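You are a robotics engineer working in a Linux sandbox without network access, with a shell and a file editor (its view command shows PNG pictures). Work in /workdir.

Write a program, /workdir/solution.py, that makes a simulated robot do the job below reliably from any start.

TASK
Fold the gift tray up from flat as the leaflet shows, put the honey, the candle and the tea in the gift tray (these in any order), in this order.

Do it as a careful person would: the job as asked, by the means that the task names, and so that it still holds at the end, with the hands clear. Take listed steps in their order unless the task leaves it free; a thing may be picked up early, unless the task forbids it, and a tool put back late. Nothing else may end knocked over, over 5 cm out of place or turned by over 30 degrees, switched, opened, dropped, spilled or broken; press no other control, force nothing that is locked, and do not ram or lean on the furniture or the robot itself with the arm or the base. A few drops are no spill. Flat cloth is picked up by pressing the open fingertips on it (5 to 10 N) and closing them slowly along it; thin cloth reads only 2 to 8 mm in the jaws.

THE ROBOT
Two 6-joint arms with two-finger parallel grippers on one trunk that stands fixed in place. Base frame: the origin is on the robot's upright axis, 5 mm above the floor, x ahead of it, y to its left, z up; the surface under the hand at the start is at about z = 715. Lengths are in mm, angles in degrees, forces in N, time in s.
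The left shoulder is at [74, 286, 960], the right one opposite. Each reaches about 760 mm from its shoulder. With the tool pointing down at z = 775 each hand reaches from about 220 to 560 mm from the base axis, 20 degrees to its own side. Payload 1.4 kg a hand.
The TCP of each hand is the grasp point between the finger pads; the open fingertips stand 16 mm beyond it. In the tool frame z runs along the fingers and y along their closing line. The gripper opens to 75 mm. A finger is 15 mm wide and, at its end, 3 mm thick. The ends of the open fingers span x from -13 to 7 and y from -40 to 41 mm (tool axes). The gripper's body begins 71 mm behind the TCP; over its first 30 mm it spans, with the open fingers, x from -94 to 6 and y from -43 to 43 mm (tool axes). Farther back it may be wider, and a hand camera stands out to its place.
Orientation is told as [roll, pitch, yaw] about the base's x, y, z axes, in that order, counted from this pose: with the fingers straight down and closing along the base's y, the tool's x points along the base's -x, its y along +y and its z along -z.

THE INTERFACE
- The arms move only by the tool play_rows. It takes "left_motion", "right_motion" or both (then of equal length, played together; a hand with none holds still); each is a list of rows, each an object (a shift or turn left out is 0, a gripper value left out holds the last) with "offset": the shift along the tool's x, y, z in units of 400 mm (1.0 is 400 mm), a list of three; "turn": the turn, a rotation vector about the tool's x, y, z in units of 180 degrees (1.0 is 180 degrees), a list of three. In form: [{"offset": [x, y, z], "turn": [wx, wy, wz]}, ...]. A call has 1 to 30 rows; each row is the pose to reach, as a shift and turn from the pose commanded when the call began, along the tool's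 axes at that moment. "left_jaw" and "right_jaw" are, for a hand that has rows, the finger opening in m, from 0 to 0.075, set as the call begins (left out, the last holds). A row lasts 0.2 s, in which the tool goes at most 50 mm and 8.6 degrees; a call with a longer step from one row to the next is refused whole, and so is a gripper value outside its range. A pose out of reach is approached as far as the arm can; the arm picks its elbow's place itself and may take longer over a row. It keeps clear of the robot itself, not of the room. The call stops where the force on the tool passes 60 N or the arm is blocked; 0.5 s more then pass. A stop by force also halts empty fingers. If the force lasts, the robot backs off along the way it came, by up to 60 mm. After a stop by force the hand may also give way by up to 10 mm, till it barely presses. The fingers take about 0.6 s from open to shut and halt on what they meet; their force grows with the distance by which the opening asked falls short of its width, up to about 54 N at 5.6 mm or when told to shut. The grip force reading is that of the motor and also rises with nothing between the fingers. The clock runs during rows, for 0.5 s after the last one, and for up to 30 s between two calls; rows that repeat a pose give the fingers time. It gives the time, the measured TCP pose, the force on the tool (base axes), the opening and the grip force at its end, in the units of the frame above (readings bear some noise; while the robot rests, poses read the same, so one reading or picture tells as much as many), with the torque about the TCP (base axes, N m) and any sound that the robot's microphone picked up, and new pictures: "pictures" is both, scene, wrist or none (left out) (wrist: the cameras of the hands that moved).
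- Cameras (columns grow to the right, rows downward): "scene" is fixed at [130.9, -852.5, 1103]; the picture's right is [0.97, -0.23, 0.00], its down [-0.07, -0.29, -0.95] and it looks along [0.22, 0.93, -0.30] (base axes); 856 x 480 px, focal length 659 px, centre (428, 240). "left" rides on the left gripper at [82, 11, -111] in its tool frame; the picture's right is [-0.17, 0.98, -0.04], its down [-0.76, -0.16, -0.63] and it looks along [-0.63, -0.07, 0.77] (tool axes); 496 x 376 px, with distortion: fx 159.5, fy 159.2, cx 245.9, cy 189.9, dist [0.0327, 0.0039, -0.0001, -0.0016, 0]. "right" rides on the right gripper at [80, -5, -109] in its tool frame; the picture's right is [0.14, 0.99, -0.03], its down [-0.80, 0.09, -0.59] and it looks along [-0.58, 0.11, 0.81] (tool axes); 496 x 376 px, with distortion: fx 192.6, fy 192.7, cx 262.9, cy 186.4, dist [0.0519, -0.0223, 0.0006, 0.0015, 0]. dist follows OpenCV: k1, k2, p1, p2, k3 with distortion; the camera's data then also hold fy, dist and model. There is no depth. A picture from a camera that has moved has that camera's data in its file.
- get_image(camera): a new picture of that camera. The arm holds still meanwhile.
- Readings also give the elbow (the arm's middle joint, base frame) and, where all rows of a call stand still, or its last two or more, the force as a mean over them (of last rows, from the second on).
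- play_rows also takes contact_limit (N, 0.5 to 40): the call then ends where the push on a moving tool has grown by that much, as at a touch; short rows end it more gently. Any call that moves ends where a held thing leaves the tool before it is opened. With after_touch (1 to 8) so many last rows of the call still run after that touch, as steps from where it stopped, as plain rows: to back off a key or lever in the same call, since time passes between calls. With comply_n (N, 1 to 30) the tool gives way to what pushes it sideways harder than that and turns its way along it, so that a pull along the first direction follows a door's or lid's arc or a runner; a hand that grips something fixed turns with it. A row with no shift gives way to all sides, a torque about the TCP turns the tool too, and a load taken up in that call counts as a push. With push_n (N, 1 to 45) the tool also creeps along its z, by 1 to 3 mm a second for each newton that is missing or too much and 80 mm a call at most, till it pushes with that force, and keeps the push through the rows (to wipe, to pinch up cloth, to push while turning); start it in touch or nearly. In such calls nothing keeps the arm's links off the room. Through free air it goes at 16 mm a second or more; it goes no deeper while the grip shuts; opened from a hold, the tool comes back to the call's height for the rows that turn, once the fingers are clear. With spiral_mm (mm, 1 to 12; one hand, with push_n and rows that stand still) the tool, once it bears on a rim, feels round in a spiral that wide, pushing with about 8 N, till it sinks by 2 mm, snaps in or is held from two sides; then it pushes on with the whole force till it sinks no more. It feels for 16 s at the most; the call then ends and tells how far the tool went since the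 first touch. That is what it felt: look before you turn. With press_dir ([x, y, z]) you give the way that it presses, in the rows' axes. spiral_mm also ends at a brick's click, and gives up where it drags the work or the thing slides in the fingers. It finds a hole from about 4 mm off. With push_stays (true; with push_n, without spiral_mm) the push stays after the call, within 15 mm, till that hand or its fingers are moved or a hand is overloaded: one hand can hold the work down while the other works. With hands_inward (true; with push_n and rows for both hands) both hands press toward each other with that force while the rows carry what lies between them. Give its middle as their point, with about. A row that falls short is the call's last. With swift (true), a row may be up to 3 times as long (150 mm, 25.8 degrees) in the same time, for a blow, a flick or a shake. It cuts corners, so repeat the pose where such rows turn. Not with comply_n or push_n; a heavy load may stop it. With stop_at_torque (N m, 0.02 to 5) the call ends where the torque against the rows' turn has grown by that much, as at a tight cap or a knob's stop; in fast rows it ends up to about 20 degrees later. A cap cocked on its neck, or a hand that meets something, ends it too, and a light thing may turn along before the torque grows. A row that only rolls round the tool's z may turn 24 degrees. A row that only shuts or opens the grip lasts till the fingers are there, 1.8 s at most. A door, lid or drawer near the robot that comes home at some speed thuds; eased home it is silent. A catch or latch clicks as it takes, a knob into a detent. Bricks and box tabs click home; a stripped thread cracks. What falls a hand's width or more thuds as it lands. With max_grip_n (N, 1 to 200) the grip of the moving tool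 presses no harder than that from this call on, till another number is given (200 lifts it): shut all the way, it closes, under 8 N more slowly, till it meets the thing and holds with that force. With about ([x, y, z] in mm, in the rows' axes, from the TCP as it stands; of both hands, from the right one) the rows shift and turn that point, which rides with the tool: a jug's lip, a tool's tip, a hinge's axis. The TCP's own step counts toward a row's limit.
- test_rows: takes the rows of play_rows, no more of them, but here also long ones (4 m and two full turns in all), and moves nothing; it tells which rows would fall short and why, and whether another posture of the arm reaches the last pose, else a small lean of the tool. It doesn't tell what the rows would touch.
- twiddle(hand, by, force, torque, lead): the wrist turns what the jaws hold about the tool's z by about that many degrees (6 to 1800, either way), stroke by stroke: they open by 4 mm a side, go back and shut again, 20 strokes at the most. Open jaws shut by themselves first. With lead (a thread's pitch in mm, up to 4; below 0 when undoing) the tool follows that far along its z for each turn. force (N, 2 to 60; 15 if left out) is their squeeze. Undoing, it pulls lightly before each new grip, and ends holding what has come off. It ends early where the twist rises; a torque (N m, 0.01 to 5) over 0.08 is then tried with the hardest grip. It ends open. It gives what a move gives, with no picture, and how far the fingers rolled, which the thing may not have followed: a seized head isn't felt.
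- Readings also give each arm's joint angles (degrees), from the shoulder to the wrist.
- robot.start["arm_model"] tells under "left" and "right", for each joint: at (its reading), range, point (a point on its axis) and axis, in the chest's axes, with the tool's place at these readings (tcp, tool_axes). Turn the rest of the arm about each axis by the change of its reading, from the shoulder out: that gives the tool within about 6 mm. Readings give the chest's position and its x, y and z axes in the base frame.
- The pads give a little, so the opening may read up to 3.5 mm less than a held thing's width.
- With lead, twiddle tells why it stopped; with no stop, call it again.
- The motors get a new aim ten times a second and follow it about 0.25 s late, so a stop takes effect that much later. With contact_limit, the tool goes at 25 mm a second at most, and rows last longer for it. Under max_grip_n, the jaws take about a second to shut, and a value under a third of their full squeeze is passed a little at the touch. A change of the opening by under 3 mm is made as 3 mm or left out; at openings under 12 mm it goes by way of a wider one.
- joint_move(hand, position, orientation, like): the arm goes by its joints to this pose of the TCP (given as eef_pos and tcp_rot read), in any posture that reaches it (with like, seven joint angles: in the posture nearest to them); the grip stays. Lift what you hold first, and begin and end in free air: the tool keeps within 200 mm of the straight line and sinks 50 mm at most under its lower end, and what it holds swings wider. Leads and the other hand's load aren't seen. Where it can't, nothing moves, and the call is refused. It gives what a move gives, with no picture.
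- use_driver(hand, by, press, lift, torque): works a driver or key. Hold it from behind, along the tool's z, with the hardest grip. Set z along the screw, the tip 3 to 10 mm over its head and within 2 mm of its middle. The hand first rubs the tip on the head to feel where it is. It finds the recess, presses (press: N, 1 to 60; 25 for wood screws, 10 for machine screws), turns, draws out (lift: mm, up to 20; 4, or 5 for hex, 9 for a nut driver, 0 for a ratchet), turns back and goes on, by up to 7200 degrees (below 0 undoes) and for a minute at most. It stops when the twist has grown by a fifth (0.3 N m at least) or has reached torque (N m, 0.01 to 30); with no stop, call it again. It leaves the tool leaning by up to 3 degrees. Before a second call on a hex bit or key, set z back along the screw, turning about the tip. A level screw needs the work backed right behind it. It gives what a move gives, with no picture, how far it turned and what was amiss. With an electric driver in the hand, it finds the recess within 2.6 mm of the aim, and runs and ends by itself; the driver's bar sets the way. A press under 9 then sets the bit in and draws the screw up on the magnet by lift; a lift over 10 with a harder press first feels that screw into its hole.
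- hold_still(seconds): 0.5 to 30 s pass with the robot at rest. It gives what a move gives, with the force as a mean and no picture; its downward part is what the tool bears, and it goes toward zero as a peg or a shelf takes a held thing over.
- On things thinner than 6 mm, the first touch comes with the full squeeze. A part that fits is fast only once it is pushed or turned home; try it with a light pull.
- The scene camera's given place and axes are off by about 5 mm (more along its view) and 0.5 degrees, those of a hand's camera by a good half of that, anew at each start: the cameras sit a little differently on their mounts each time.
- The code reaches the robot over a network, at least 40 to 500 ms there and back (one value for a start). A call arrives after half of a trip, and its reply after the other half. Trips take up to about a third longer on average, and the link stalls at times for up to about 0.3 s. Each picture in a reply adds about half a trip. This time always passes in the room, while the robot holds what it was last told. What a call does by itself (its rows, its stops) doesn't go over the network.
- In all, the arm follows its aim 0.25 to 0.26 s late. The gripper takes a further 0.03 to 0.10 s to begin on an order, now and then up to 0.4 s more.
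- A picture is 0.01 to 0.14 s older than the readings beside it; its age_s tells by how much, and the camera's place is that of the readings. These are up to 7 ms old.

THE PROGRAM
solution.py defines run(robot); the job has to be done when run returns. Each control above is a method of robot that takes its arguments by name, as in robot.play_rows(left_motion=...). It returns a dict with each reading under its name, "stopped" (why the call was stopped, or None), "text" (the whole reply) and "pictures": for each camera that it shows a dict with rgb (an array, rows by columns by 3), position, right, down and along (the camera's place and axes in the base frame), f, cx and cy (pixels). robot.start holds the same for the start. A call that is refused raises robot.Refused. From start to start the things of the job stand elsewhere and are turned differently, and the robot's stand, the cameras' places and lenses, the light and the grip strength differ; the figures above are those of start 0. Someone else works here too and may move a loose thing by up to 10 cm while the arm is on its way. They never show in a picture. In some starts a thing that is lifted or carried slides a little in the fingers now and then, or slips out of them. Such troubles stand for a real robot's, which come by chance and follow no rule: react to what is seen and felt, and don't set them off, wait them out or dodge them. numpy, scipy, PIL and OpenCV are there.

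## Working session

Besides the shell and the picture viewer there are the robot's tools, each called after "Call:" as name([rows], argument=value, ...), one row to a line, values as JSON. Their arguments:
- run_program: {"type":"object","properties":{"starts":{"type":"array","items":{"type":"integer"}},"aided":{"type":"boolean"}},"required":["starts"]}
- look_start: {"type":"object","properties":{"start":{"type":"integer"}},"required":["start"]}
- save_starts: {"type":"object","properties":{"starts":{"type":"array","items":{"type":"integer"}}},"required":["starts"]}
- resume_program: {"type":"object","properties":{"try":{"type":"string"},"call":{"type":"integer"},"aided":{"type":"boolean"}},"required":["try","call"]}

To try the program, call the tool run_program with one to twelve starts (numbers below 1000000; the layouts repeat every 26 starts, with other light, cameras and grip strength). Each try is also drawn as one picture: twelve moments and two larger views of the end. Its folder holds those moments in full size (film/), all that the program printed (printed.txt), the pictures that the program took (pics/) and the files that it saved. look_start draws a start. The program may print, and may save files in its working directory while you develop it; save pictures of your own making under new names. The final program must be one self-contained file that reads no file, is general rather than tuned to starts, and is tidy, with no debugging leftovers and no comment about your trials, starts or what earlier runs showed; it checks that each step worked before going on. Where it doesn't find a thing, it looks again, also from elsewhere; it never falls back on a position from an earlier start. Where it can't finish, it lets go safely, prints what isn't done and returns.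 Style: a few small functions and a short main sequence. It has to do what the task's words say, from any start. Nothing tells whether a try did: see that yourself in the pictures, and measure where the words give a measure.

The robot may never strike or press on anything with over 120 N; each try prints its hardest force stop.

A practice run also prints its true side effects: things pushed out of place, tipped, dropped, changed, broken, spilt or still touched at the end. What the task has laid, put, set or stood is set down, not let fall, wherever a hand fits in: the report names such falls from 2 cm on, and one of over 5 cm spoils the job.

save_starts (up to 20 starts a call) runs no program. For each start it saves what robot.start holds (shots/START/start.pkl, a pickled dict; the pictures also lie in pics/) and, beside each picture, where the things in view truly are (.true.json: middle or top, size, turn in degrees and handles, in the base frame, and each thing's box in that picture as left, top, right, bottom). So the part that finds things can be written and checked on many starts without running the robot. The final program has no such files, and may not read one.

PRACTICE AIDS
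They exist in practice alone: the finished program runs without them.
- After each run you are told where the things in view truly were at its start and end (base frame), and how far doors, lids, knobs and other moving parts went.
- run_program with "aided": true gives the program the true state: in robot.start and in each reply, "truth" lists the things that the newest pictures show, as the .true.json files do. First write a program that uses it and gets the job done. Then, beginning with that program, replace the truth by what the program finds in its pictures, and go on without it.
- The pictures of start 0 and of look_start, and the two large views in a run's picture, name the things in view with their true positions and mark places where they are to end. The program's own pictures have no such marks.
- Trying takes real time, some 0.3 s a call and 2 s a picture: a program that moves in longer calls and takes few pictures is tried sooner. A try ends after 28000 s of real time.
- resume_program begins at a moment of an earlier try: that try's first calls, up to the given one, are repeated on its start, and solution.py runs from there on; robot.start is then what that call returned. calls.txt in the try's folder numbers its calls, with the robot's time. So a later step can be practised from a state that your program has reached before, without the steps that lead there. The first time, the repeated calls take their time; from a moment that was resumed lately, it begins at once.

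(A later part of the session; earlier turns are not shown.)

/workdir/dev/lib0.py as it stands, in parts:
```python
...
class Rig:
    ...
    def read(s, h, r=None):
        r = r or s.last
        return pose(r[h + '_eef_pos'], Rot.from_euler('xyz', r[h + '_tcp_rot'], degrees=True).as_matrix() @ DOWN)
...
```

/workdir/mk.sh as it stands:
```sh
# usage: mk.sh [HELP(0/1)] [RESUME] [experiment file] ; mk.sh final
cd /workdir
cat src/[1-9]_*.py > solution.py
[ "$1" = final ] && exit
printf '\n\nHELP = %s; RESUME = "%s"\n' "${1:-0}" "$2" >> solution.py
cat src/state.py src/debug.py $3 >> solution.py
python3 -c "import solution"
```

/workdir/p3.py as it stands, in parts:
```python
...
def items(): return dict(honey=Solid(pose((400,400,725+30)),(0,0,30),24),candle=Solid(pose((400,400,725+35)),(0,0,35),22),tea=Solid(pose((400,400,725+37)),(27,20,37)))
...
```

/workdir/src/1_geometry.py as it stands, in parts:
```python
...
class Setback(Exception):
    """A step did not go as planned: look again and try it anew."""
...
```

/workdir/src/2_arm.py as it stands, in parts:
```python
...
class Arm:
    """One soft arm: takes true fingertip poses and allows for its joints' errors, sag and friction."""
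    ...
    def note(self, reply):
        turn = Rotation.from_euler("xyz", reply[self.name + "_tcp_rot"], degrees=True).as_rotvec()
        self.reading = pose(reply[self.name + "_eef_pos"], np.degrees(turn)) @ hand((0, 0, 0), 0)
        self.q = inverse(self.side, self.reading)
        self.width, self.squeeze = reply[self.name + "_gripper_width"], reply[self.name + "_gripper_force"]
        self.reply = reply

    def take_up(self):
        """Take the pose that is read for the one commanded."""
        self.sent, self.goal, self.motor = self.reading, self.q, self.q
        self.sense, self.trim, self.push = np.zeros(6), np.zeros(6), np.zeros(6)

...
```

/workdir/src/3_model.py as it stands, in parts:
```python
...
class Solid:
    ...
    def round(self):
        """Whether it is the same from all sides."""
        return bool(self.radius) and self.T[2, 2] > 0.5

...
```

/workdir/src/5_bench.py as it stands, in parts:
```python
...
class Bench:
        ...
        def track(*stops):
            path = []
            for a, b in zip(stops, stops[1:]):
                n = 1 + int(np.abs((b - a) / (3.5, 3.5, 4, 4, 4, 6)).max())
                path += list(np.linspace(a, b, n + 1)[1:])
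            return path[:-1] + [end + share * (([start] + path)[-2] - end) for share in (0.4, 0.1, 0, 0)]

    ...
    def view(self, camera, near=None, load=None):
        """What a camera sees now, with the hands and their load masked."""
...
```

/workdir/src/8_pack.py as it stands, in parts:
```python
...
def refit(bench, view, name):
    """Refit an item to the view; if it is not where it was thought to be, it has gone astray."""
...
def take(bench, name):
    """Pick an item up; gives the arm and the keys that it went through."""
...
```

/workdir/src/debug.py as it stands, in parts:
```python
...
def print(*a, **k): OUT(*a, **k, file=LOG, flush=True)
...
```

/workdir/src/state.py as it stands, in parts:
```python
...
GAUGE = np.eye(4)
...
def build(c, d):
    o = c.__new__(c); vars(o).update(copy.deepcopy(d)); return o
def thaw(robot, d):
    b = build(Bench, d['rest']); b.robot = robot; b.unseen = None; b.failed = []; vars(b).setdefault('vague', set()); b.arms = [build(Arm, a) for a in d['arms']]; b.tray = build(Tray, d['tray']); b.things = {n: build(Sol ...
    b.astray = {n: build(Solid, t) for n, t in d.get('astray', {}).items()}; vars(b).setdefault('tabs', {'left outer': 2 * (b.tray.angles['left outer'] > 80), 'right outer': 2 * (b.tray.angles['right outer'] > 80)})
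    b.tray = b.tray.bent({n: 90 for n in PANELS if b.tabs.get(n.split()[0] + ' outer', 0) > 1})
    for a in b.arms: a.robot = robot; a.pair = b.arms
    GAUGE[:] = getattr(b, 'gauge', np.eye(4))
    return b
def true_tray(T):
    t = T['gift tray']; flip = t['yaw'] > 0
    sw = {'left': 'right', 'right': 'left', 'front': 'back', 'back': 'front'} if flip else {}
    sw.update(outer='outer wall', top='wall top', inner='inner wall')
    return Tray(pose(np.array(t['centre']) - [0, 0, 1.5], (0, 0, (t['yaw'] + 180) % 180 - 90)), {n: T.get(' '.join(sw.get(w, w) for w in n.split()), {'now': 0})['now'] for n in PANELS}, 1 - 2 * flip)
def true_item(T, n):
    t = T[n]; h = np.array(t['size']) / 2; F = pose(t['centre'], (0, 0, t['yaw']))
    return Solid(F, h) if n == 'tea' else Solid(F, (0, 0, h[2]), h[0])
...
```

```bash
cd /workdir && for d in runs/1[0-3]*; do n=$(ls $d/s[0-9]*.pkl 2>/dev/null | wc -l); m=$(ls $d/pics/*.png 2>/dev/null | wc -l); [ $n -gt 12 ] && echo -n "$d:$n:$m "; done; echo; sed -n 1,76p src/debug.py | cut -c1-220
```

```text
runs/102_start36:22:106 runs/102_start37:28:122 runs/102_start39:19:86 runs/102_start41:28:103 runs/102_start42:19:86 runs/102_start43:22:109 runs/102_start44:20:92 runs/102_start46:22:96 runs/102_start47:19:86 runs/102_start48:19:85 runs/102_start49:22:98 runs/102_start51:19:86 runs/122_start43:20:89 runs/122_start52:19:87 runs/122_start53:21:93 runs/122_start54:19:85 runs/122_start55:21:91 runs/122_start56:19:86 runs/122_start57:21:92 runs/122_start58:24:92 runs/122_start59:20:89 runs/122_start60:26:115 runs/124_start65:31:102 runs/124_start67:19:90 runs/132_start76:27:107 runs/132_start79:21:99 

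LOG = open('log.txt', 'w'); OUT = print
def print(*a, **k): OUT(*a, **k, file=LOG, flush=True)
class Spy:
    def __init__(s, robot):
        s.robot = robot; s.start = robot.start; s.Refused = robot.Refused; s.n = 0; s.truth = {}; s.note(robot.start)
    def note(s, r):
        s.truth.update({t['name'].replace('gift tray ', ''): t for t in r.get('truth') or []}); s.last = r; s.time = r.get('time', getattr(s, 'time', 0))
        for line in r.get('text', '').split('\n'):
            if not line.startswith(('time', 'left_', 'right_', 'chest', 'taken', 'left joints', 'right joints', 'stops so far')): print('#%d TEXT' % s.n, line)
    def __getattr__(s, name):
        def call(**kw):
            s.n += 1; r = getattr(s.robot, name)(**kw); s.note(r); return r
        return call
def wrap(name, after=None, before=None, owner=None):
    f = getattr(owner, name) if owner else globals()[name]
    def g(*a, **k):
        x = before(*a, **k) if before else None; r = None
        try:
            r = f(*a, **k); return r
        finally:
            if after: after(r, x, *a, **k)
    setattr(owner, name, g) if owner else globals().__setitem__(name, g)
RECORD = []
def on_view(r, x, b, camera, near=None, load=None):
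    p = b.robot.last['pictures'][camera]; cv2.imwrite('v%04d.png' % b.robot.n, np.ascontiguousarray(p['rgb'][..., ::-1]))
    RECORD.append(dict(n=b.robot.n, camera=camera, picture={k: v for k, v in p.items() if k != 'rgb'}, state=freeze(b), truth=dict(b.robot.truth), load=load and vars(load), by=[f.name for f in traceback.extract_stack()[-
def on_track(r, x, b, arm, worked=None, load=None):
    T = b.robot.truth; RECORD[-1]['worked'] = worked
    if not T: return print('#%d track' % b.robot.n, P(b.tray.T), ' '.join('%s=%d' % (short(n), a) for n, a in b.tray.angles.items() if a))
    print('#%d track' % b.robot.n, tray_report(b.tray, T)); t = true_tray(T); t.T = GAUGE @ t.T
    if HELP and (distance(t.T, b.tray.T) > 10 or max(abs(t.angles[n] - b.tray.angles[n]) for n in PANELS if 'top' not in n and 'inner' not in n) > 12): print('#%d BAD' % b.robot.n); b.tray = t
def on_survey(r, x, b):
    T = b.robot.truth
    for a in b.arms: print('error', a.error)
    if T:
        print('#%d survey' % b.robot.n, tray_report(b.tray, T), b.tray.facing * true_tray(T).facing)
        GAUGE[:3, 3] = (b.tray.T - true_tray(T).T)[:3, 3]
        for n in GRIPS:
            if n in b.things: print('  ', item_report(b.things[n], T, n))
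def on_refit(r, x, b, view, name):
    RECORD[-1]['item'] = name; print('#%d refit' % b.robot.n, name in b.things, item_report({**b.things, **b.astray}[name], b.robot.truth, name))
def on_round(r, x, b):
    for n in x: print('#%d found' % b.robot.n, n in b.things and item_report(b.things[n], b.robot.truth, n), n in b.things and b.things[n].T[2, 2])
def on_perform(b, plan, worked=None):
    print('#%d t%d PLAN' % (b.robot.n, b.robot.time), ' + '.join('%.1f %s %s %s' % (c, a.name[0], s.func.__name__, [x for x in s.args if np.size(x) < 4]) for c, a, s in plan))
DATA = []
def on_play(r, x, arm, track, key=None):
    DATA.append(dict(n=arm.robot.n, side=arm.side, q=arm.q, cmd=inverse(arm.side, arm.sent), goal=arm.goal, motor=arm.motor, push=arm.push, sense=arm.sense, F=arm.reply.get(arm.name + '_mean force', arm.reply[arm.name + 
    W = inv(BENCH[0].tray.T); p, g = (W @ arm.here())[:3, 3], (W @ arm.target())[:3, 3]; T = arm.robot.truth
    print('   .%d' % arm.robot.n, arm.name[0], p.round().astype(int), 'err', (p - g).round().astype(int), 'F', (W[:3, :3] @ arm.reply[arm.name + '_force']).round().astype(int), 'w', arm.width, 'g', arm.reply[arm.name + '
          P(true_tray(T).T) + (' z%d tilt%d ' % (dz, T['gift tray']['tilt']) if abs(dz := (GAUGE @ true_tray(T).T - BENCH[0].tray.T)[2, 3]) > 4 or T['gift tray']['tilt'] > 1 else ' ') + ' '.join('%s=%d' % (short(n), a) f
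STEPS = []
def on_step(b, *a):
    STEPS.append((a[-1], round(b.tray.angles.get(a[-1], 0) / 8)))
    if HELP and a[-1] != 'pack' and STEPS.count(STEPS[-1]) > 3 + 2 * ('outer' in a[-1]): raise RuntimeError('stuck')
    pickle.dump((freeze(b), b.robot.n, b.robot.truth), open('s%d.pkl' % b.robot.n, 'wb')); print('#%d t%d STEP' % (b.robot.n, b.robot.time), a[-1])
wrap('view', on_view, owner=Bench); wrap('track', on_track); wrap('survey', on_survey); wrap('refit', on_refit); wrap('perform', before=on_perform); wrap('play', on_play, owner=Arm)
wrap('work', before=on_step); wrap('pack_next', before=lambda b: on_step(b, 'pack')); wrap('round_up', on_round, lambda b: list(b.astray))
wrap('calibrate', lambda r, x, b, s: print('cal %d rms %.2f' % (len(s), r)))
BENCH = []; wrap('__init__', lambda r, x, b, robot: BENCH.append(b), owner=Bench)
main = run
def run(robot):
    spy = Spy(robot); t0 = time.process_time()
    try:
        if RESUME:
            d, spy.n, truth = pickle.load(open('/workdir/runs/%s.pkl' % RESUME, 'rb')); spy.truth = {**truth, **spy.truth}
            def init(b, robot):
                vars(b).update(vars(thaw(robot, d))); BENCH.append(b)
                for a in b.arms: a.note(robot.start)
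            Bench.__init__ = init
        experiment(Bench(spy)) if 'experiment' in globals() else main(spy)
    except Exception:
        print(traceback.format_exc())
    pickle.dump(RECORD, open('record.pkl', 'wb')); pickle.dump(DATA, open('data.pkl', 'wb')); print('END calls', spy.n, 'time', spy.time, 'cpu %d' % (time.process_time() - t0))
    OUT(''.join([l[:150].rstrip() + '\n' for l in open('log.txt') if l.startswith(('Trying', 'Done', 'Not done', 'END')) or 'BAD' in l or 'Error' in l][-8:]))
```

```bash
cd /workdir && cat > c14.py <<'EOF'
import sys,json,glob,pickle,re,os
os.environ['OMP_NUM_THREADS']='1'
src=''.join(open(f).read() for f in sorted(glob.glob('/workdir/src/[1-9]_*.py')))+open('/workdir/src/state.py').read()
exec(src); cv2.setNumThreads(1)
class R: pass
M=[]
om=tray_misfit
def tray_misfit(e,t):
    m=om(e,t); M.append(m); return m
of=fit_item
def fit_item(*a):
    r=of(*a); M.append(r[1]); return r
for run in sys.argv[1:]:
    rows={'track':[],'refit':[]}
    for i,r in enumerate(pickle.load(open('runs/%s/record.pkl'%run,'rb'))):
        kind='refit' if 'item' in r else 'track' if 'worked' in r else None
        if not kind or kind=='track' and i%3: continue
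        res=[]
        for new in (0,1):
            b=thaw(R(),r['state']); p=dict(r['picture'],rgb=cv2.imread('runs/%s/v%04d.png'%(run,r['n']))[...,::-1])
            b.robot.get_image=lambda camera: {'pictures':{camera:p}}
            if not new: b.brink=None
            arm=b.arms[r['camera']=='right']; M.clear()
            if kind=='track':
                with suppress(Setback): track(b,arm,r['worked'],r['load'] and build(Solid,r['load']))
                res+=[M[-1],norm((b.tray.T-GAUGE@true_tray(r['truth']).T)[:2,3])]
            else:
                n=r['item']
                if n not in b.things or n not in r['truth']: break
                refit(b,b.view(arm.name,near=b.things[n] if 'take' in r['by'] else None),n)
                res+=[M[-1],norm(({**b.things,**b.astray}[n].T-GAUGE@true_item(r['truth'],n).T)[:2,3])]
        if len(res)==4:
            rows[kind].append(res)
            if res[2]>max(res[0]*1.5,0.04) or res[3]>res[1]+3: print('  worse',run,r['n'],kind,np.round(res,3).tolist())
    print(run,' | '.join('%s %d misfit %.3f>%.3f max %.3f>%.3f err %.1f>%.1f'%(k,len(v),*np.median(v,0)[[0,2]],*np.max(v,0)[[0,2]],*np.median(v,0)[[1,3]]) for k,v in rows.items() if v),flush=True)
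EOF
(timeout 550 python3 c14.py 122_start43 122_start52 122_start53 122_start54 122_start55 124_start65 132_start79 > /tmp/a.txt 2>&1 & timeout 550 python3 c14.py 122_start56 122_start57 122_start58 122_start59 122_start60 124_start67 132_start76 > /tmp/b.txt 2>&1; wait); cat /tmp/a.txt /tmp/b.txt
```

```text
122_start43 track 20 misfit 0.003>0.004 max 0.028>0.026 err 2.2>2.2 | refit 10 misfit 0.006>0.007 max 0.039>0.038 err 3.0>3.0
122_start52 track 19 misfit 0.007>0.007 max 0.068>0.071 err 2.0>2.0 | refit 9 misfit 0.003>0.003 max 0.014>0.014 err 2.8>2.8
122_start53 track 21 misfit 0.002>0.002 max 0.022>0.022 err 3.1>3.1 | refit 9 misfit 0.005>0.005 max 0.025>0.025 err 12.7>12.7
122_start54 track 19 misfit 0.003>0.003 max 0.023>0.019 err 1.6>1.6 | refit 9 misfit 0.001>0.001 max 0.017>0.017 err 7.2>7.2
122_start55 track 21 misfit 0.003>0.003 max 0.055>0.059 err 1.9>1.9 | refit 9 misfit 0.018>0.018 max 0.140>0.052 err 2.1>1.7
124_start65 track 27 misfit 0.008>0.008 max 0.049>0.046 err 1.9>1.9
132_start79 track 21 misfit 0.005>0.005 max 0.029>0.028 err 3.8>3.8 | refit 11 misfit 0.013>0.013 max 0.054>0.054 err 10.7>10.7
122_start56 track 19 misfit 0.005>0.006 max 0.020>0.023 err 2.0>2.1 | refit 9 misfit 0.001>0.001 max 0.019>0.020 err 4.9>5.0
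122_start57 track 21 misfit 0.007>0.009 max 0.062>0.063 err 1.7>1.7 | refit 8 misfit 0.015>0.016 max 0.048>0.048 err 4.0>4.0
122_start58 track 21 misfit 0.004>0.004 max 0.018>0.019 err 2.1>2.1 | refit 11 misfit 0.002>0.002 max 0.030>0.033 err 4.4>4.5
122_start59 track 20 misfit 0.008>0.008 max 0.043>0.043 err 2.0>1.9 | refit 9 misfit 0.001>0.001 max 0.021>0.021 err 3.4>3.4
122_start60 track 29 misfit 0.004>0.004 max 0.023>0.023 err 3.2>3.1 | refit 9 misfit 0.002>0.004 max 0.025>0.025 err 11.1>11.1
124_start67 track 20 misfit 0.005>0.006 max 0.033>0.036 err 2.4>2.3 | refit 9 misfit 0.005>0.005 max 0.072>0.076 err 7.1>7.1
132_start76 track 26 misfit 0.003>0.003 max 0.049>0.052 err 3.0>3.0 | refit 9 misfit 0.003>0.003 max 0.044>0.025 err 5.7>5.7
```

```bash
cd /workdir && cat lw.sh; cat dev/exp_tea2.py; cat dev/exp_tea3.py; sh lw.sh 132.79 685 740
```

```text
awk -v a=$2 -v b=$3 '{n=$1; gsub(/[.#]/,"",n)} n+0>=a && n+0<=b' runs/$(echo $1 | sed 's/\./_start/')/log.txt | sed -E 's/^ *\.([0-9]+) .* w ([0-9.]+) g ([0-9.]+).*/\2\/\3/; s/.*TEXT stopped.*/STOP/; s/.*crack/CRACK/' | cut -c1-30 | tr '\n' ' '; echo
def experiment(b):
    def jaw(arm, w, g=200, n=1):
        t0 = b.robot.time
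        r = b.robot.robot.play_rows(**{arm.name + '_motion': [{}] * n, arm.name + '_jaw': float(w) / 1000, 'max_grip_n': g}); arm.note(r); b.robot.time = r['time']
        print('J %.1f>%.1f/%.1f(%.1f)%s%s' % (w, arm.width, arm.squeeze, r['time'] - t0, ' STOP' * bool(r['stopped']), ' CRACK' * ('crack' in r['text'])))
        if 'crack' in r['text']: raise Setback('over')
    def close_on(s, width, force):
        jaw(s, 47.5)
        while s.squeeze < 0.45 and s.width > 43: jaw(s, s.width + 3); jaw(s, s.width - 4)
        w = s.width
        for over in [2] * 8 + [3] * 8 + [4] * 4 + [5] * 3 + [6, 6, 7, 7, 8, 9, 10]:
            jaw(s, w + 4); jaw(s, w - over)
        raise Setback('over')
    Arm.close_on = close_on
    with suppress(Setback): take(b, 'tea')
def experiment(b):
    R = []; rng = np.random.default_rng(0)
    def jaw(arm, w, g=200, rows=[{}]):
        t0, w0 = b.robot.time, arm.width
        r = b.robot.robot.play_rows(**{arm.name + '_motion': rows, arm.name + '_jaw': float(w) / 1000, 'max_grip_n': g}); arm.note(r); b.robot.time = r['time']
        if r['stopped']: arm.take_up()
        return w0, w, arm.width, arm.squeeze, bool(r['stopped']), 'crack' in r['text'], r['time'] - t0
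    MOVE = [{'offset': [0, 0, 0.6 / 400]}, {}]
    V = [(4, 200, [{}]), (3, 200, [{}]), (4, 200, MOVE), (4, 10, [{}]), (3, 5, [{}]), (3, 1, [{}])]
    def close_on(s, width, force):
        T = s.target(); jaw(s, 30); jaw(s, 46.7)
        for block, roll in enumerate((0, 3, -3, 1.5)):
            s.follow([Key(T @ pose(turn=(roll, 0, 0)), 46.7, exact=True)])
            for i in range(72):
                v, k = i % 6, (0, 1, 1, 2)[i // 6 % 4]; m, g, rows = V[v]
                jaw(s, 44.7); jaw(s, 36.7 - k + m)
                R.append((block, v, k, *jaw(s, s.width - m, g, rows)))
        pickle.dump(R, open('jaw.pkl', 'wb')); jaw(s, 70)
        raise Setback('over')
    Arm.close_on = close_on
    with suppress(Setback): take(b, 'tea')
#685 refit True honey (355,-49 #685 refit True candle (351,54 #685 t1353 STEP pack 0.0/40.7 74.5/0.1 #688 refit True tea (441,-353, 74.5/0.0 74.5/0.0 #691 refit True tea (441,-353, 74.5/0.0 74.5/0.0 74.5/0.0 74.5/0.0 74.5/0.0 71.6/0.1 68.6/0.1 65.6/0.0 62.4/0.0 59.4/0.2 56.4/0.1 53.5/0.1 50.5/0.1 47.5/0.4 50.5/0.1 46.4/0.1 49.4/0.1 45.6/0.0 48.6/0.0 44.6/0.1 47.5/0.0 43.5/0.1 46.4/0.0 42.7/0.7 45.6/0.0 CRACK STOP 41.6/0.0 41.6/0.0 44.8/0.1 40.8/0.0 43.7/0.0 39.7/0.1 42.7/0.1 38.6/0.0 41.6/0.1 37.8/0.0 40.8/0.0 36.7/0.6 39.7/0.0 STOP 35.1/10.3 35.1/10.3 35.1/10.0 35.1/10.3 #733 track (375,-2,-2) d[0.3 1 35.1/10.0 35.1/10.3 35.1/10.5 35.1/10.3 35.1/10.2 35.1/10.8 56.2/0.1 
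```

```bash
cd /workdir && grep -v '^   \.' runs/133_start79/log.txt | cut -c1-260 | head -60
```

```text
#688 refit True tea (441,-353,138) d[11.7  5.7  1.3] size[-4.3 -2.9  1.5] r0.0 yaw2 tilt0
#691 refit True tea (441,-353,138) d[10.1  6.   1.3] size[-4.3 -2.9  1.5] r0.0 yaw2 tilt0
J 47.5>47.5/0.1(1.3)
J 50.5>50.5/0.0(1.6)
J 46.5>46.4/0.1(1.0)
J 49.4>49.4/0.1(1.5)
J 45.4>45.6/0.1(1.3)
J 48.6>48.6/0.0(1.0)
J 44.6>44.6/0.1(1.5)
J 47.6>47.5/0.1(1.6)
J 43.5>43.5/0.0(1.5)
J 46.5>46.4/0.1(1.5)
J 42.4>42.7/0.7(5.9)
J 46.7>46.7/0.0(1.2)
J 40.7>41.6/5.2(1.2)
J 46.7>46.4/0.1(1.5)
J 40.7>41.6/5.7(1.2)
J 46.7>46.4/0.0(1.2)
J 40.7>41.6/5.7(1.3)
J 46.7>46.4/0.0(1.0)
J 40.7>41.6/5.7(1.2)
J 46.7>46.4/0.0(1.2)
J 40.7>41.3/6.0(1.1)
J 46.7>46.4/0.1(1.2)
J 40.7>41.3/5.7(1.2)
J 46.7>46.4/0.0(1.3)
J 40.7>41.3/5.2(1.0)
J 46.7>46.4/0.1(1.2)
J 40.7>41.3/6.1(1.2)
J 46.7>46.4/0.1(1.1)
J 39.7>41.0/9.1(1.2)
J 46.7>47.0/0.1(1.2)
J 39.7>40.2/10.3(1.5)
J 46.7>46.2/0.0(1.0)
J 39.7>40.5/7.6(1.2)
J 46.7>46.4/0.0(1.2)
J 39.7>40.8/6.6(1.3)
J 46.7>46.7/0.0(1.0)
J 39.7>39.4/0.2(2.0) STOP CRACK
END calls 696 time 1433.7 cpu 9
```

```bash
cd /workdir && cat > dev/exp_tea4.py <<'EOF'
def experiment(b):
    R = []
    def jaw(arm, w, g=200, rows=[{}]):
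        t0, w0 = b.robot.time, arm.width
        r = b.robot.robot.play_rows(**{arm.name + '_motion': rows, arm.name + '_jaw': float(w) / 1000, 'max_grip_n': g}); arm.note(r); b.robot.time = r['time']
        if r['stopped']: arm.take_up()
        return w0, w, arm.width, arm.squeeze, bool(r['stopped']), 'crack' in r['text'], r['time'] - t0
    def touch(s, w):
        for _ in range(60):
            w -= 0.35; jaw(s, w + 4); jaw(s, w)
            if s.squeeze > 0.55: break
        print('touch', w, s.width, s.squeeze); return w + 0.4
    def close_on(s, width, force):
        w0 = touch(s, 44.5); cracks = 0
        plan = [(d, 200) for d in (0.5, 0.8, 2.2, 1.9) for _ in range(14)] + [(d, g) for _ in range(10) for d in (0.6, 0.9, 1.2, 1.5, 1.8, 2.1) for g in (200, 3)]
        for d, g in plan:
            jaw(s, w0 - d + 4)
            r = jaw(s, w0 - d, g); R.append((cracks, d, g, *r))
            if r[5]:
                cracks += 1; w0 = touch(s, w0 - 3)
        pickle.dump(R, open('jaw.pkl', 'wb')); jaw(s, 70)
        raise Setback('over')
    Arm.close_on = close_on
    with suppress(Setback): take(b, 'tea')
EOF
sh mk.sh 0 132_start79/s685 dev/exp_tea4.py
```

```text
(no output)
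```

Call:
resume_program(try="132_start79", call=685, aided=true)

```text
start 79: the program ran to its end; ended at 1877 s after 395 calls; force stops 0; side effects: gift tea broken; picture: runs/135_start79/film.png
truly, at the start (base frame, mm): gift tray middle [331.0, 6.0, 728.0], turned -126.0 degrees; honey middle [536.0, 274.0, 757.0], turned 123.0 degrees; gift tray inside top [334.0, 3.0, 729.0], turned -126.0 degrees; candle middle [203.0, -351.0, 762.0], turned 82.0 degrees; tea middle [441.0, -353.0, 762.0], turned 138.0 degrees; gift tray right back ear middle [328.0, -153.0, 728.0], turned to 0.0 degrees (shut 90.0, open 0.0); gift tray front wall middle [256.0, 61.0, 728.0], turned to 0.0 degrees (shut 90.0, open 0.0); gift tray right wall top middle [236.0, -123.0, 728.0], turned to 0.0 degrees (shut 90.0, open 0.0); gift tray right outer wall middle [254.0, -99.0, 728.0], turned to 0.0 degrees (shut 90.0, open 0.0); gift tray right inner wall middle [219.0, -147.0, 728.0], turned to 0.0 degrees (shut 90.0, open 0.0); gift tray left front ear middle [333.0, 164.0, 728.0], turned to 0.0 degrees (shut 90.0, open 0.0); gift tray back wall middle [406.0, -50.0, 728.0], turned to 0.0 degrees (shut 90.0, open 0.0); gift tray right front ear middle [180.0, -44.0, 728.0], turned to 0.0 degrees (shut 90.0, open 0.0); gift tray left outer wall middle [408.0, 110.0, 728.0], turned to 0.0 degrees (shut 90.0, open 0.0); gift tray left wall top middle [425.0, 134.0, 728.0], turned to 0.0 degrees (shut 90.0, open 0.0); gift tray left inner wall middle [443.0, 158.0, 728.0], turned to 0.0 degrees (shut 90.0, open 0.0)
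truly, at the end (base frame, mm): gift tray middle [375.0, -2.0, 728.0], turned -92.0 degrees; honey middle [355.0, -49.0, 760.0], turned 82.0 degrees; gift tray inside top [379.0, -2.0, 729.0], turned -92.0 degrees; candle middle [351.0, 54.0, 765.0], turned 69.0 degrees; tea middle [441.0, -353.0, 762.0], turned 138.0 degrees; gift tray right outer wall middle [372.0, -106.0, 754.0], turned to 89.5 degrees (shut 90.0, open 0.0); gift tray right wall top middle [372.0, -102.0, 780.0], turned to 93.7 degrees (shut 90.0, open 0.0); gift tray right inner wall middle [373.0, -98.0, 754.0], turned to 85.6 degrees (shut 90.0, open 0.0); gift tray right front ear middle [336.0, -101.0, 753.0], turned to 89.6 degrees (shut 90.0, open 0.0); gift tray left wall top middle [378.0, 98.0, 781.0], turned to 90.0 degrees (shut 90.0, open 0.0); gift tray left outer wall middle [378.0, 101.0, 754.0], turned to 89.5 degrees (shut 90.0, open 0.0); gift tray left inner wall middle [378.0, 94.0, 755.0], turned to 89.2 degrees (shut 90.0, open 0.0); gift tray back wall middle [442.0, -4.0, 754.0], turned to 89.4 degrees (shut 90.0, open 0.0); gift tray front wall middle [309.0, 0.0, 754.0], turned to 90.0 degrees (shut 90.0, open 0.0); leaflet middle [656.0, 21.0, 846.0], turned -101.0 degrees
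truly, parts that move: gift tray right back ear turns from 90 (shut) to 0 (open) degrees: 0 at the start, 0 to 0 on the way, 0 at the end; gift tray front wall turns from 90 (shut) to 0 (open) degrees: 0 at the start, 0 to 90 on the way, 90 at the end; gift tray right wall top turns from 90 (shut) to 0 (open) degrees: 0 at the start, 0 to 93.7 on the way, 93.7 at the end; gift tray right outer wall turns from 90 (shut) to 0 (open) degrees: 0 at the start, 0 to 89.5 on the way, 89.5 at the end; gift tray right inner wall turns from 90 (shut) to 0 (open) degrees: 0 at the start, 0 to 85.6 on the way, 85.6 at the end; gift tray left front ear turns from 90 (shut) to 0 (open) degrees: 0 at the start, 0 to 0 on the way, 0 at the end; gift tray back wall turns from 90 (shut) to 0 (open) degrees: 0 at the start, 0 to 89.4 on the way, 89.4 at the end; gift tray right front ear turns from 90 (shut) to 0 (open) degrees: 0 at the start, 0 to 89.6 on the way, 89.6 at the end
END calls 695 time 1876.5 cpu 10
```

```bash
cd /workdir && grep touch runs/135_start79/log.txt; cat > g22.py <<'EOF'
import pickle,sys,collections
R=pickle.load(open('runs/%s/jaw.pkl'%sys.argv[1],'rb')); D=collections.defaultdict(list)
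for c,d,g,w0,o,w,f,stop,crack,dt in R: D[c,g,d].append('%.1f%s%s%s'%(f,'S'*stop,'C'*crack,'(%.0f)'%dt if dt>2.2 else ''))
for k in sorted(D): print(k,' '.join(D[k]))
EOF
python3 g22.py 135_start79
```

```text
touch 42.04999999999999 42.1 2.1
touch 36.299999999999976 36.5 2.2
(0, 200, 0.5) 1.3 8.3 0.1C
(1, 3, 0.6) 0.1 0.1 0.0 0.0 0.1 0.0 0.0 0.1 0.1 0.1
(1, 3, 0.9) 0.0 0.1 0.1 0.0 0.1 0.1 0.0 0.0 0.2 0.1
(1, 3, 1.2) 0.0 0.1 0.0 0.1 0.1 0.0 0.0 0.0 0.0 0.0
(1, 3, 1.5) 0.0 0.1 0.1 0.0 0.1 0.0 0.1 0.1 0.1 0.1
(1, 3, 1.8) 0.1 0.1 0.0 0.1 0.1 0.1 0.1 0.0 0.0 0.0
(1, 3, 2.1) 0.0 0.1 0.0 0.1 0.0 0.1 0.0 0.0 0.0 0.0
(1, 200, 0.5) 9.4 0.1 0.2 0.1 0.1 0.3 0.1 0.0 0.0 0.0 0.1
(1, 200, 0.6) 0.0 0.1 0.0 0.2 0.1 0.1 0.2 0.1 0.0 0.0
(1, 200, 0.8) 0.1 0.1 0.0 0.0 0.1 0.1 0.0 0.0 0.0 0.0 0.0 0.1 0.0 0.1
(1, 200, 0.9) 0.1 0.1 0.2 0.2 0.1 0.1 0.0 0.0 0.0 0.1
(1, 200, 1.2) 0.0 0.0 0.1 0.0 0.1 0.0 0.1 0.0 0.1 0.1
(1, 200, 1.5) 0.1 0.0 0.0 0.0 0.0 0.1 0.0 0.1 0.1 0.1
(1, 200, 1.8) 0.0 0.1 0.0 0.1 0.1 0.0 0.0 0.0 0.0 0.0
(1, 200, 1.9) 0.1 0.1 0.0 0.0 0.0 0.0 0.1 0.2 0.0 0.1 0.1 0.0 0.0 0.1
(1, 200, 2.1) 0.1 0.0 0.0 0.1 0.0 0.1 0.1 0.1 0.1 0.2
(1, 200, 2.2) 0.1 0.0 0.0 0.0 0.0 0.0 0.1 0.1 0.0 0.0 0.0 0.0 0.2 0.0
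```

```bash
cd /workdir && python3 -c "
import pickle
for r in pickle.load(open('runs/135_start79/jaw.pkl','rb'))[:8]: print([round(x,2) for x in r])
"; sed -n '697,745p' runs/135_start79/calls.txt | cut -c1-200; cat dev/exp_tea.py; ls g1[5-9].py g2*.py; head -30 g19.py
```

```text
[0, 0.5, 200, 46.2, 41.95, 42.4, 1.3, 0, 0, 1.0]
[0, 0.5, 200, 46.2, 41.95, 41.0, 8.3, 0, 0, 1.4]
[0, 0.5, 200, 46.2, 41.95, 42.1, 0.1, 0, 1, 1.7]
[1, 0.5, 200, 40.5, 36.2, 35.4, 9.4, 0, 0, 1.1]
[1, 0.5, 200, 40.5, 36.2, 35.9, 0.1, 0, 0, 1.9]
[1, 0.5, 200, 40.0, 36.2, 35.9, 0.2, 0, 0, 1.1]
[1, 0.5, 200, 40.0, 36.2, 35.9, 0.1, 0, 0, 1.5]
[1, 0.5, 200, 40.0, 36.2, 35.9, 0.1, 0, 0, 1.0]
697 1384.3 s play_rows
698 1385.8 s play_rows
699 1387.3 s play_rows
700 1388.6 s play_rows
701 1389.6 s play_rows
702 1391.1 s play_rows
703 1392.3 s play_rows
704 1393.9 s play_rows
705 1395.4 s play_rows
706 1397.0 s play_rows
707 1398.0 s play_rows
708 1399.5 s play_rows
709 1401.0 s play_rows
710 1402.6 s play_rows
711 1403.6 s play_rows
712 1405.1 s play_rows
713 1406.5 s play_rows
714 1407.8 s play_rows
715 1409.5 s play_rows
716 1410.5 s play_rows
717 1411.6 s play_rows
718 1412.6 s play_rows
719 1413.8 s play_rows
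720 1415.3 s play_rows
721 1416.9 s play_rows
722 1417.9 s play_rows
723 1419.1 s play_rows
724 1420.7 s play_rows
725 1421.7 s play_rows
726 1423.2 s play_rows
727 1424.7 s play_rows
728 1426.3 s play_rows
729 1427.3 s play_rows
730 1428.8 s play_rows
731 1430.3 s play_rows
732 1431.9 s play_rows
733 1432.9 s play_rows
734 1434.4 s play_rows
735 1435.5 s play_rows
736 1436.5 s play_rows
737 1438.4 s play_rows
738 1439.6 s play_rows
739 1440.7 s play_rows
740 1441.9 s play_rows
741 1443.4 s play_rows
742 1444.7 s play_rows
743 1445.7 s play_rows
744 1446.9 s play_rows
745 1448.4 s play_rows
def experiment(b):
    b.recover(); survey(b)
    for name in ['tea'] * 4 + ['honey', 'candle']:
        try:
            round_up(b); arm, pick = take(b, name); held = pick[-1]; w, g = arm.width, arm.squeeze
            arm.follow([Key(pose((20, 20, 20), (0, 0, 0)) @ held.T, held.width, load=held.load, speed=150), held])
            out = ['GRIP %s est %.1f w %.1f g %.1f then %.1f %.1f z %.1f' % (name, held.width, w, g, arm.width, arm.squeeze, b.robot.truth[name]['centre'][2] - arm.here()[2, 3])]
            arm.follow([Key(pick[-2].T, held.width, load=held.load)])
            for k in range(7 if name == 'tea' else 2):
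                arm.play([(arm.goal, arm.push)], Key(arm.target(), arm.width + 3 + k % 3)); arm.close_on(held.width, GRIPS[name]); out.append('%.1f/%.1f' % (arm.width, arm.squeeze))
            print(*out); arm.follow(pick[-2::-1]); b.things[name] = b.astray.pop(name)
        except Setback as e:
            print('Trying', e); b.recover()
g15.py
g16.py
g17.py
g18.py
g19.py
g2.py
g20.py
g21.py
g22.py
import sys,re,glob,os
for d in sorted(glob.glob('runs/*_start*')):
    if not os.path.exists(d+'/log.txt') or int(d[5:8])<int(sys.argv[1]): continue
    L=open(d+'/log.txt').read().split('\n'); i=0
    idx=[k for k,l in enumerate(L) if re.match(r'#\d+ refit True tea',l)]
    for k in idx:
        seq=[]
        for l in L[k+1:k+30]:
            if 'crack' in l: seq.append('CRACK')
            if 'track' in l or 'refit' in l or 'STEP' in l: break
            m=re.search(r' w ([\d.]+) g ([\d.]+)',l)
            if m: seq.append((float(m[1]),float(m[2])))
        j=[n for n,s in enumerate(seq) if s=='CRACK' or (s[1]>0.45 and s[0]>5)]
        if j: print(d[5:].replace('_start','.'),' '.join(s if s=='CRACK' else '%.1f/%.1f'%s for s in seq[max(0,j[0]-2):j[0]+4]))
```

```bash
cd /workdir && cat > dev/exp_tea5.py <<'EOF'
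def experiment(b):
    R = []
    def jaw(arm, w, g=200, rows=[{}]):
        t0, w0 = b.robot.time, arm.width
        r = b.robot.robot.play_rows(**{arm.name + '_motion': rows, arm.name + '_jaw': float(w) / 1000, 'max_grip_n': g}); arm.note(r); b.robot.time = r['time']
        if r['stopped']: arm.take_up(); print('STOP', r['stopped'])
        return w0, w, arm.width, arm.squeeze, bool(r['stopped']), 'crack' in r['text'], r['time'] - t0
    def touch(s, w):
        for _ in range(60):
            w -= 0.3; jaw(s, w + 4); jaw(s, w)
            if s.squeeze > 0.55: break
        print('touch', w, s.width, s.squeeze); return w + 0.3
    def close_on(s, width, force):
        for _ in range(3): jaw(s, 0, 20); w = s.width; jaw(s, w + 8)
        w0 = touch(s, w + 4)
        for rep in range(6):
            for g, a, d in product((200, 3, 1), (4, 7), (0.4, 0.8, 1.2, 1.6, 2.0, 2.5, 3.0, 99)):
                if d == 99 and g == 200: continue
                jaw(s, w0 - d + a if d < 99 else w0 + a - 3)
                R.append((a, d, g, *jaw(s, max(0, w0 - d), g)))
            jaw(s, w0 + 5); w0 = touch(s, w0 + 1.5)
        pickle.dump(R, open('jaw.pkl', 'wb')); jaw(s, 70)
        raise Setback('over')
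    Arm.close_on = close_on
    with suppress(Setback): take(b, 'honey')
EOF
sh mk.sh 0 132_start79/s685 dev/exp_tea5.py
```

```text
(no output)
```

Call:
resume_program(try="132_start79", call=685, aided=true)

```text
start 79: the program ran to its end; ended at 2278 s after 678 calls; force stops 0; side effects: none; picture: runs/136_start79/film.png
truly, at the start (base frame, mm): gift tray middle [331.0, 6.0, 728.0], turned -126.0 degrees; honey middle [536.0, 274.0, 757.0], turned 123.0 degrees; gift tray inside top [334.0, 3.0, 729.0], turned -126.0 degrees; candle middle [203.0, -351.0, 762.0], turned 82.0 degrees; tea middle [441.0, -353.0, 762.0], turned 138.0 degrees; gift tray right back ear middle [328.0, -153.0, 728.0], turned to 0.0 degrees (shut 90.0, open 0.0); gift tray front wall middle [256.0, 61.0, 728.0], turned to 0.0 degrees (shut 90.0, open 0.0); gift tray right wall top middle [236.0, -123.0, 728.0], turned to 0.0 degrees (shut 90.0, open 0.0); gift tray right outer wall middle [254.0, -99.0, 728.0], turned to 0.0 degrees (shut 90.0, open 0.0); gift tray right inner wall middle [219.0, -147.0, 728.0], turned to 0.0 degrees (shut 90.0, open 0.0); gift tray left front ear middle [333.0, 164.0, 728.0], turned to 0.0 degrees (shut 90.0, open 0.0); gift tray back wall middle [406.0, -50.0, 728.0], turned to 0.0 degrees (shut 90.0, open 0.0); gift tray right front ear middle [180.0, -44.0, 728.0], turned to 0.0 degrees (shut 90.0, open 0.0); gift tray left outer wall middle [408.0, 110.0, 728.0], turned to 0.0 degrees (shut 90.0, open 0.0); gift tray left wall top middle [425.0, 134.0, 728.0], turned to 0.0 degrees (shut 90.0, open 0.0); gift tray left inner wall middle [443.0, 158.0, 728.0], turned to 0.0 degrees (shut 90.0, open 0.0)
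truly, at the end (base frame, mm): gift tray middle [375.0, -2.0, 728.0], turned -92.0 degrees; honey middle [354.0, -48.0, 760.0], turned 88.0 degrees; gift tray inside top [379.0, -2.0, 729.0], turned -92.0 degrees; candle middle [351.0, 54.0, 765.0], turned 69.0 degrees; tea middle [441.0, -353.0, 762.0], turned 138.0 degrees; gift tray right wall top middle [372.0, -102.0, 780.0], turned to 93.5 degrees (shut 90.0, open 0.0); gift tray right front ear middle [335.0, -101.0, 753.0], turned to 89.6 degrees (shut 90.0, open 0.0); gift tray right inner wall middle [372.0, -98.0, 754.0], turned to 85.7 degrees (shut 90.0, open 0.0); gift tray right outer wall middle [372.0, -106.0, 754.0], turned to 89.5 degrees (shut 90.0, open 0.0); gift tray front wall middle [309.0, 0.0, 754.0], turned to 90.0 degrees (shut 90.0, open 0.0); gift tray back wall middle [442.0, -4.0, 754.0], turned to 89.6 degrees (shut 90.0, open 0.0); gift tray left inner wall middle [378.0, 94.0, 755.0], turned to 89.3 degrees (shut 90.0, open 0.0); gift tray left wall top middle [378.0, 98.0, 781.0], turned to 89.9 degrees (shut 90.0, open 0.0); gift tray left outer wall middle [378.0, 101.0, 754.0], turned to 89.5 degrees (shut 90.0, open 0.0); leaflet middle [656.0, 21.0, 846.0], turned -101.0 degrees
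truly, parts that move: gift tray right back ear turns from 90 (shut) to 0 (open) degrees: 0 at the start, 0 to 0 on the way, 0 at the end; gift tray front wall turns from 90 (shut) to 0 (open) degrees: 0 at the start, 0 to 90 on the way, 90 at the end; gift tray right wall top turns from 90 (shut) to 0 (open) degrees: 0 at the start, 0 to 93.7 on the way, 93.5 at the end; gift tray right outer wall turns from 90 (shut) to 0 (open) degrees: 0 at the start, 0 to 89.5 on the way, 89.5 at the end; gift tray right inner wall turns from 90 (shut) to 0 (open) degrees: 0 at the start, 0 to 85.7 on the way, 85.7 at the end; gift tray left front ear turns from 90 (shut) to 0 (open) degrees: 0 at the start, 0 to 89.6 on the way, 89.6 at the end; gift tray back wall turns from 90 (shut) to 0 (open) degrees: 0 at the start, 0 to 89.6 on the way, 89.6 at the end; gift tray right front ear turns from 90 (shut) to 0 (open) degrees: 0 at the start, 0 to 89.6 on the way, 89.6 at the end
END calls 696 time 2278.0 cpu 2
```

```bash
cd /workdir && grep -E 'touch|STOP' runs/136_start79/log.txt | cut -c1-120 | uniq -c | head -20; python3 g22.py 136_start79
```

```text
      1 touch 44.400000000000034 44.6 2.2
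      2 STOP stopped in row 1 (right hand): the held thing left the tool; the commanded pose is now the measured one
      1 touch 44.700000000000045 44.6 0.9
      4 STOP stopped in row 1 (right hand): the held thing left the tool; the commanded pose is now the measured one
      1 touch 44.70000000000006 44.3 1.4
      2 STOP stopped in row 1 (right hand): the held thing left the tool; the commanded pose is now the measured one
      1 touch 44.40000000000008 44.3 1.2
      2 STOP stopped in row 1 (right hand): the held thing left the tool; the commanded pose is now the measured one
      1 touch 44.40000000000009 44.3 0.8
      1 STOP stopped in row 1 (right hand): the held thing left the tool; the commanded pose is now the measured one
      1 touch 44.400000000000105 44.3 0.9
      3 STOP stopped in row 1 (right hand): the held thing left the tool; the commanded pose is now the measured one
      1 touch 43.50000000000013 44.0 4.7
(4, 1, 0.4) 10.6 0.1 0.1 10.6 10.6 11.1
(4, 1, 0.8) 53.5S 11.1 0.9 11.1 11.2 1.2
(4, 1, 1.2) 5.5 53.5S 53.4S 1.7 0.9 56.0S
(4, 1, 1.6) 1.5 5.8 5.9 22.4 6.0 5.9
(4, 1, 2.0) 21.9 1.1 1.0 0.6 0.7 21.5
(4, 1, 2.5) 22.0 5.9 5.7 5.9 5.3 5.5
(4, 1, 3.0) 5.7 21.0 21.6 21.6 4.2 6.0
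(4, 1, 99) 5.9 6.0 6.0 5.9 5.0 6.3
(4, 3, 0.4) 0.1 6.4 6.9 0.1 0.0 0.0
(4, 3, 0.8) 55.2 11.1 10.1 0.1 0.0 0.1
(4, 3, 1.2) 21.9 53.7S 10.7 54.7S 55.7S 56.3S
(4, 3, 1.6) 6.6 6.5 6.3 21.8 6.1 6.2
(4, 3, 2.0) 6.2 6.3 22.0 15.3 6.5 22.3
(4, 3, 2.5) 22.5 5.9 6.6 6.3 5.8 6.6
(4, 3, 3.0) 5.8 5.9 6.4 6.4 5.8 7.5
(4, 3, 99) 6.5 5.6 6.5 6.5 5.6 6.8
(4, 200, 0.4) 0.7(6) 0.3 0.1 0.4 0.5 0.4
(4, 200, 0.8) 4.5 0.1(6) 0.2 4.9 0.5 0.1(6)
(4, 200, 1.2) 5.6 4.5 4.6 5.5 4.6 4.8
(4, 200, 1.6) 12.0 6.0 6.0 6.2 7.6 6.5
(4, 200, 2.0) 11.2 11.7 11.8 16.9 16.2 16.8
(4, 200, 2.5) 17.0 11.4 11.7 17.3 11.9 12.0
(4, 200, 3.0) 21.7 17.0 17.0 22.7 17.3 16.9
(7, 1, 0.4) 10.4 0.0 0.8 10.2 10.1 10.7
(7, 1, 0.8) 53.8S 10.9 9.6 11.7 11.1 11.7
(7, 1, 1.2) 22.1 53.6S 55.6 6.4 6.2 1.1
(7, 1, 1.6) 2.6 19.9 5.8 2.8 2.7 5.4
(7, 1, 2.0) 4.8 7.6 0.6 5.6 21.9 21.6
(7, 1, 2.5) 21.4 15.6 5.1 5.6 5.9 5.9
(7, 1, 3.0) 10.6 21.8 5.2 5.5 5.7 22.0
(7, 1, 99) 6.1 6.1 21.2 5.8 5.9 6.0
(7, 3, 0.4) 0.0 0.0 0.0 0.9 0.6 0.0
(7, 3, 0.8) 54.9 9.7 9.8 9.9 0.3 10.0
(7, 3, 1.2) 22.3 54.7S 53.8S 15.0 4.1 53.9S
(7, 3, 1.6) 6.1 22.7 22.1 3.8 5.5 22.2
(7, 3, 2.0) 10.6 22.8 6.5(2) 6.0(2) 5.9 6.3
(7, 3, 2.5) 10.8 4.9 5.4 10.7 6.1 5.4
(7, 3, 3.0) 10.5 5.0 10.7 6.0 5.8 5.8
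(7, 3, 99) 7.3 5.4 5.6 5.1 5.8 6.3
(7, 200, 0.4) 2.9 0.1 0.0 2.4 1.6 1.9
(7, 200, 0.8) 5.0 1.9 1.9 53.8 0.5(6) 0.0
(7, 200, 1.2) 6.0 5.1 4.7 54.6S 4.8 5.2
(7, 200, 1.6) 11.6 5.3 5.5 6.6 7.1 22.3
(7, 200, 2.0) 11.4 22.0 11.9 16.4 16.5 17.2
(7, 200, 2.5) 16.8 11.7 11.7 17.0 16.6 12.1
(7, 200, 3.0) 22.5 17.1 17.4 22.0 17.8 17.4
```

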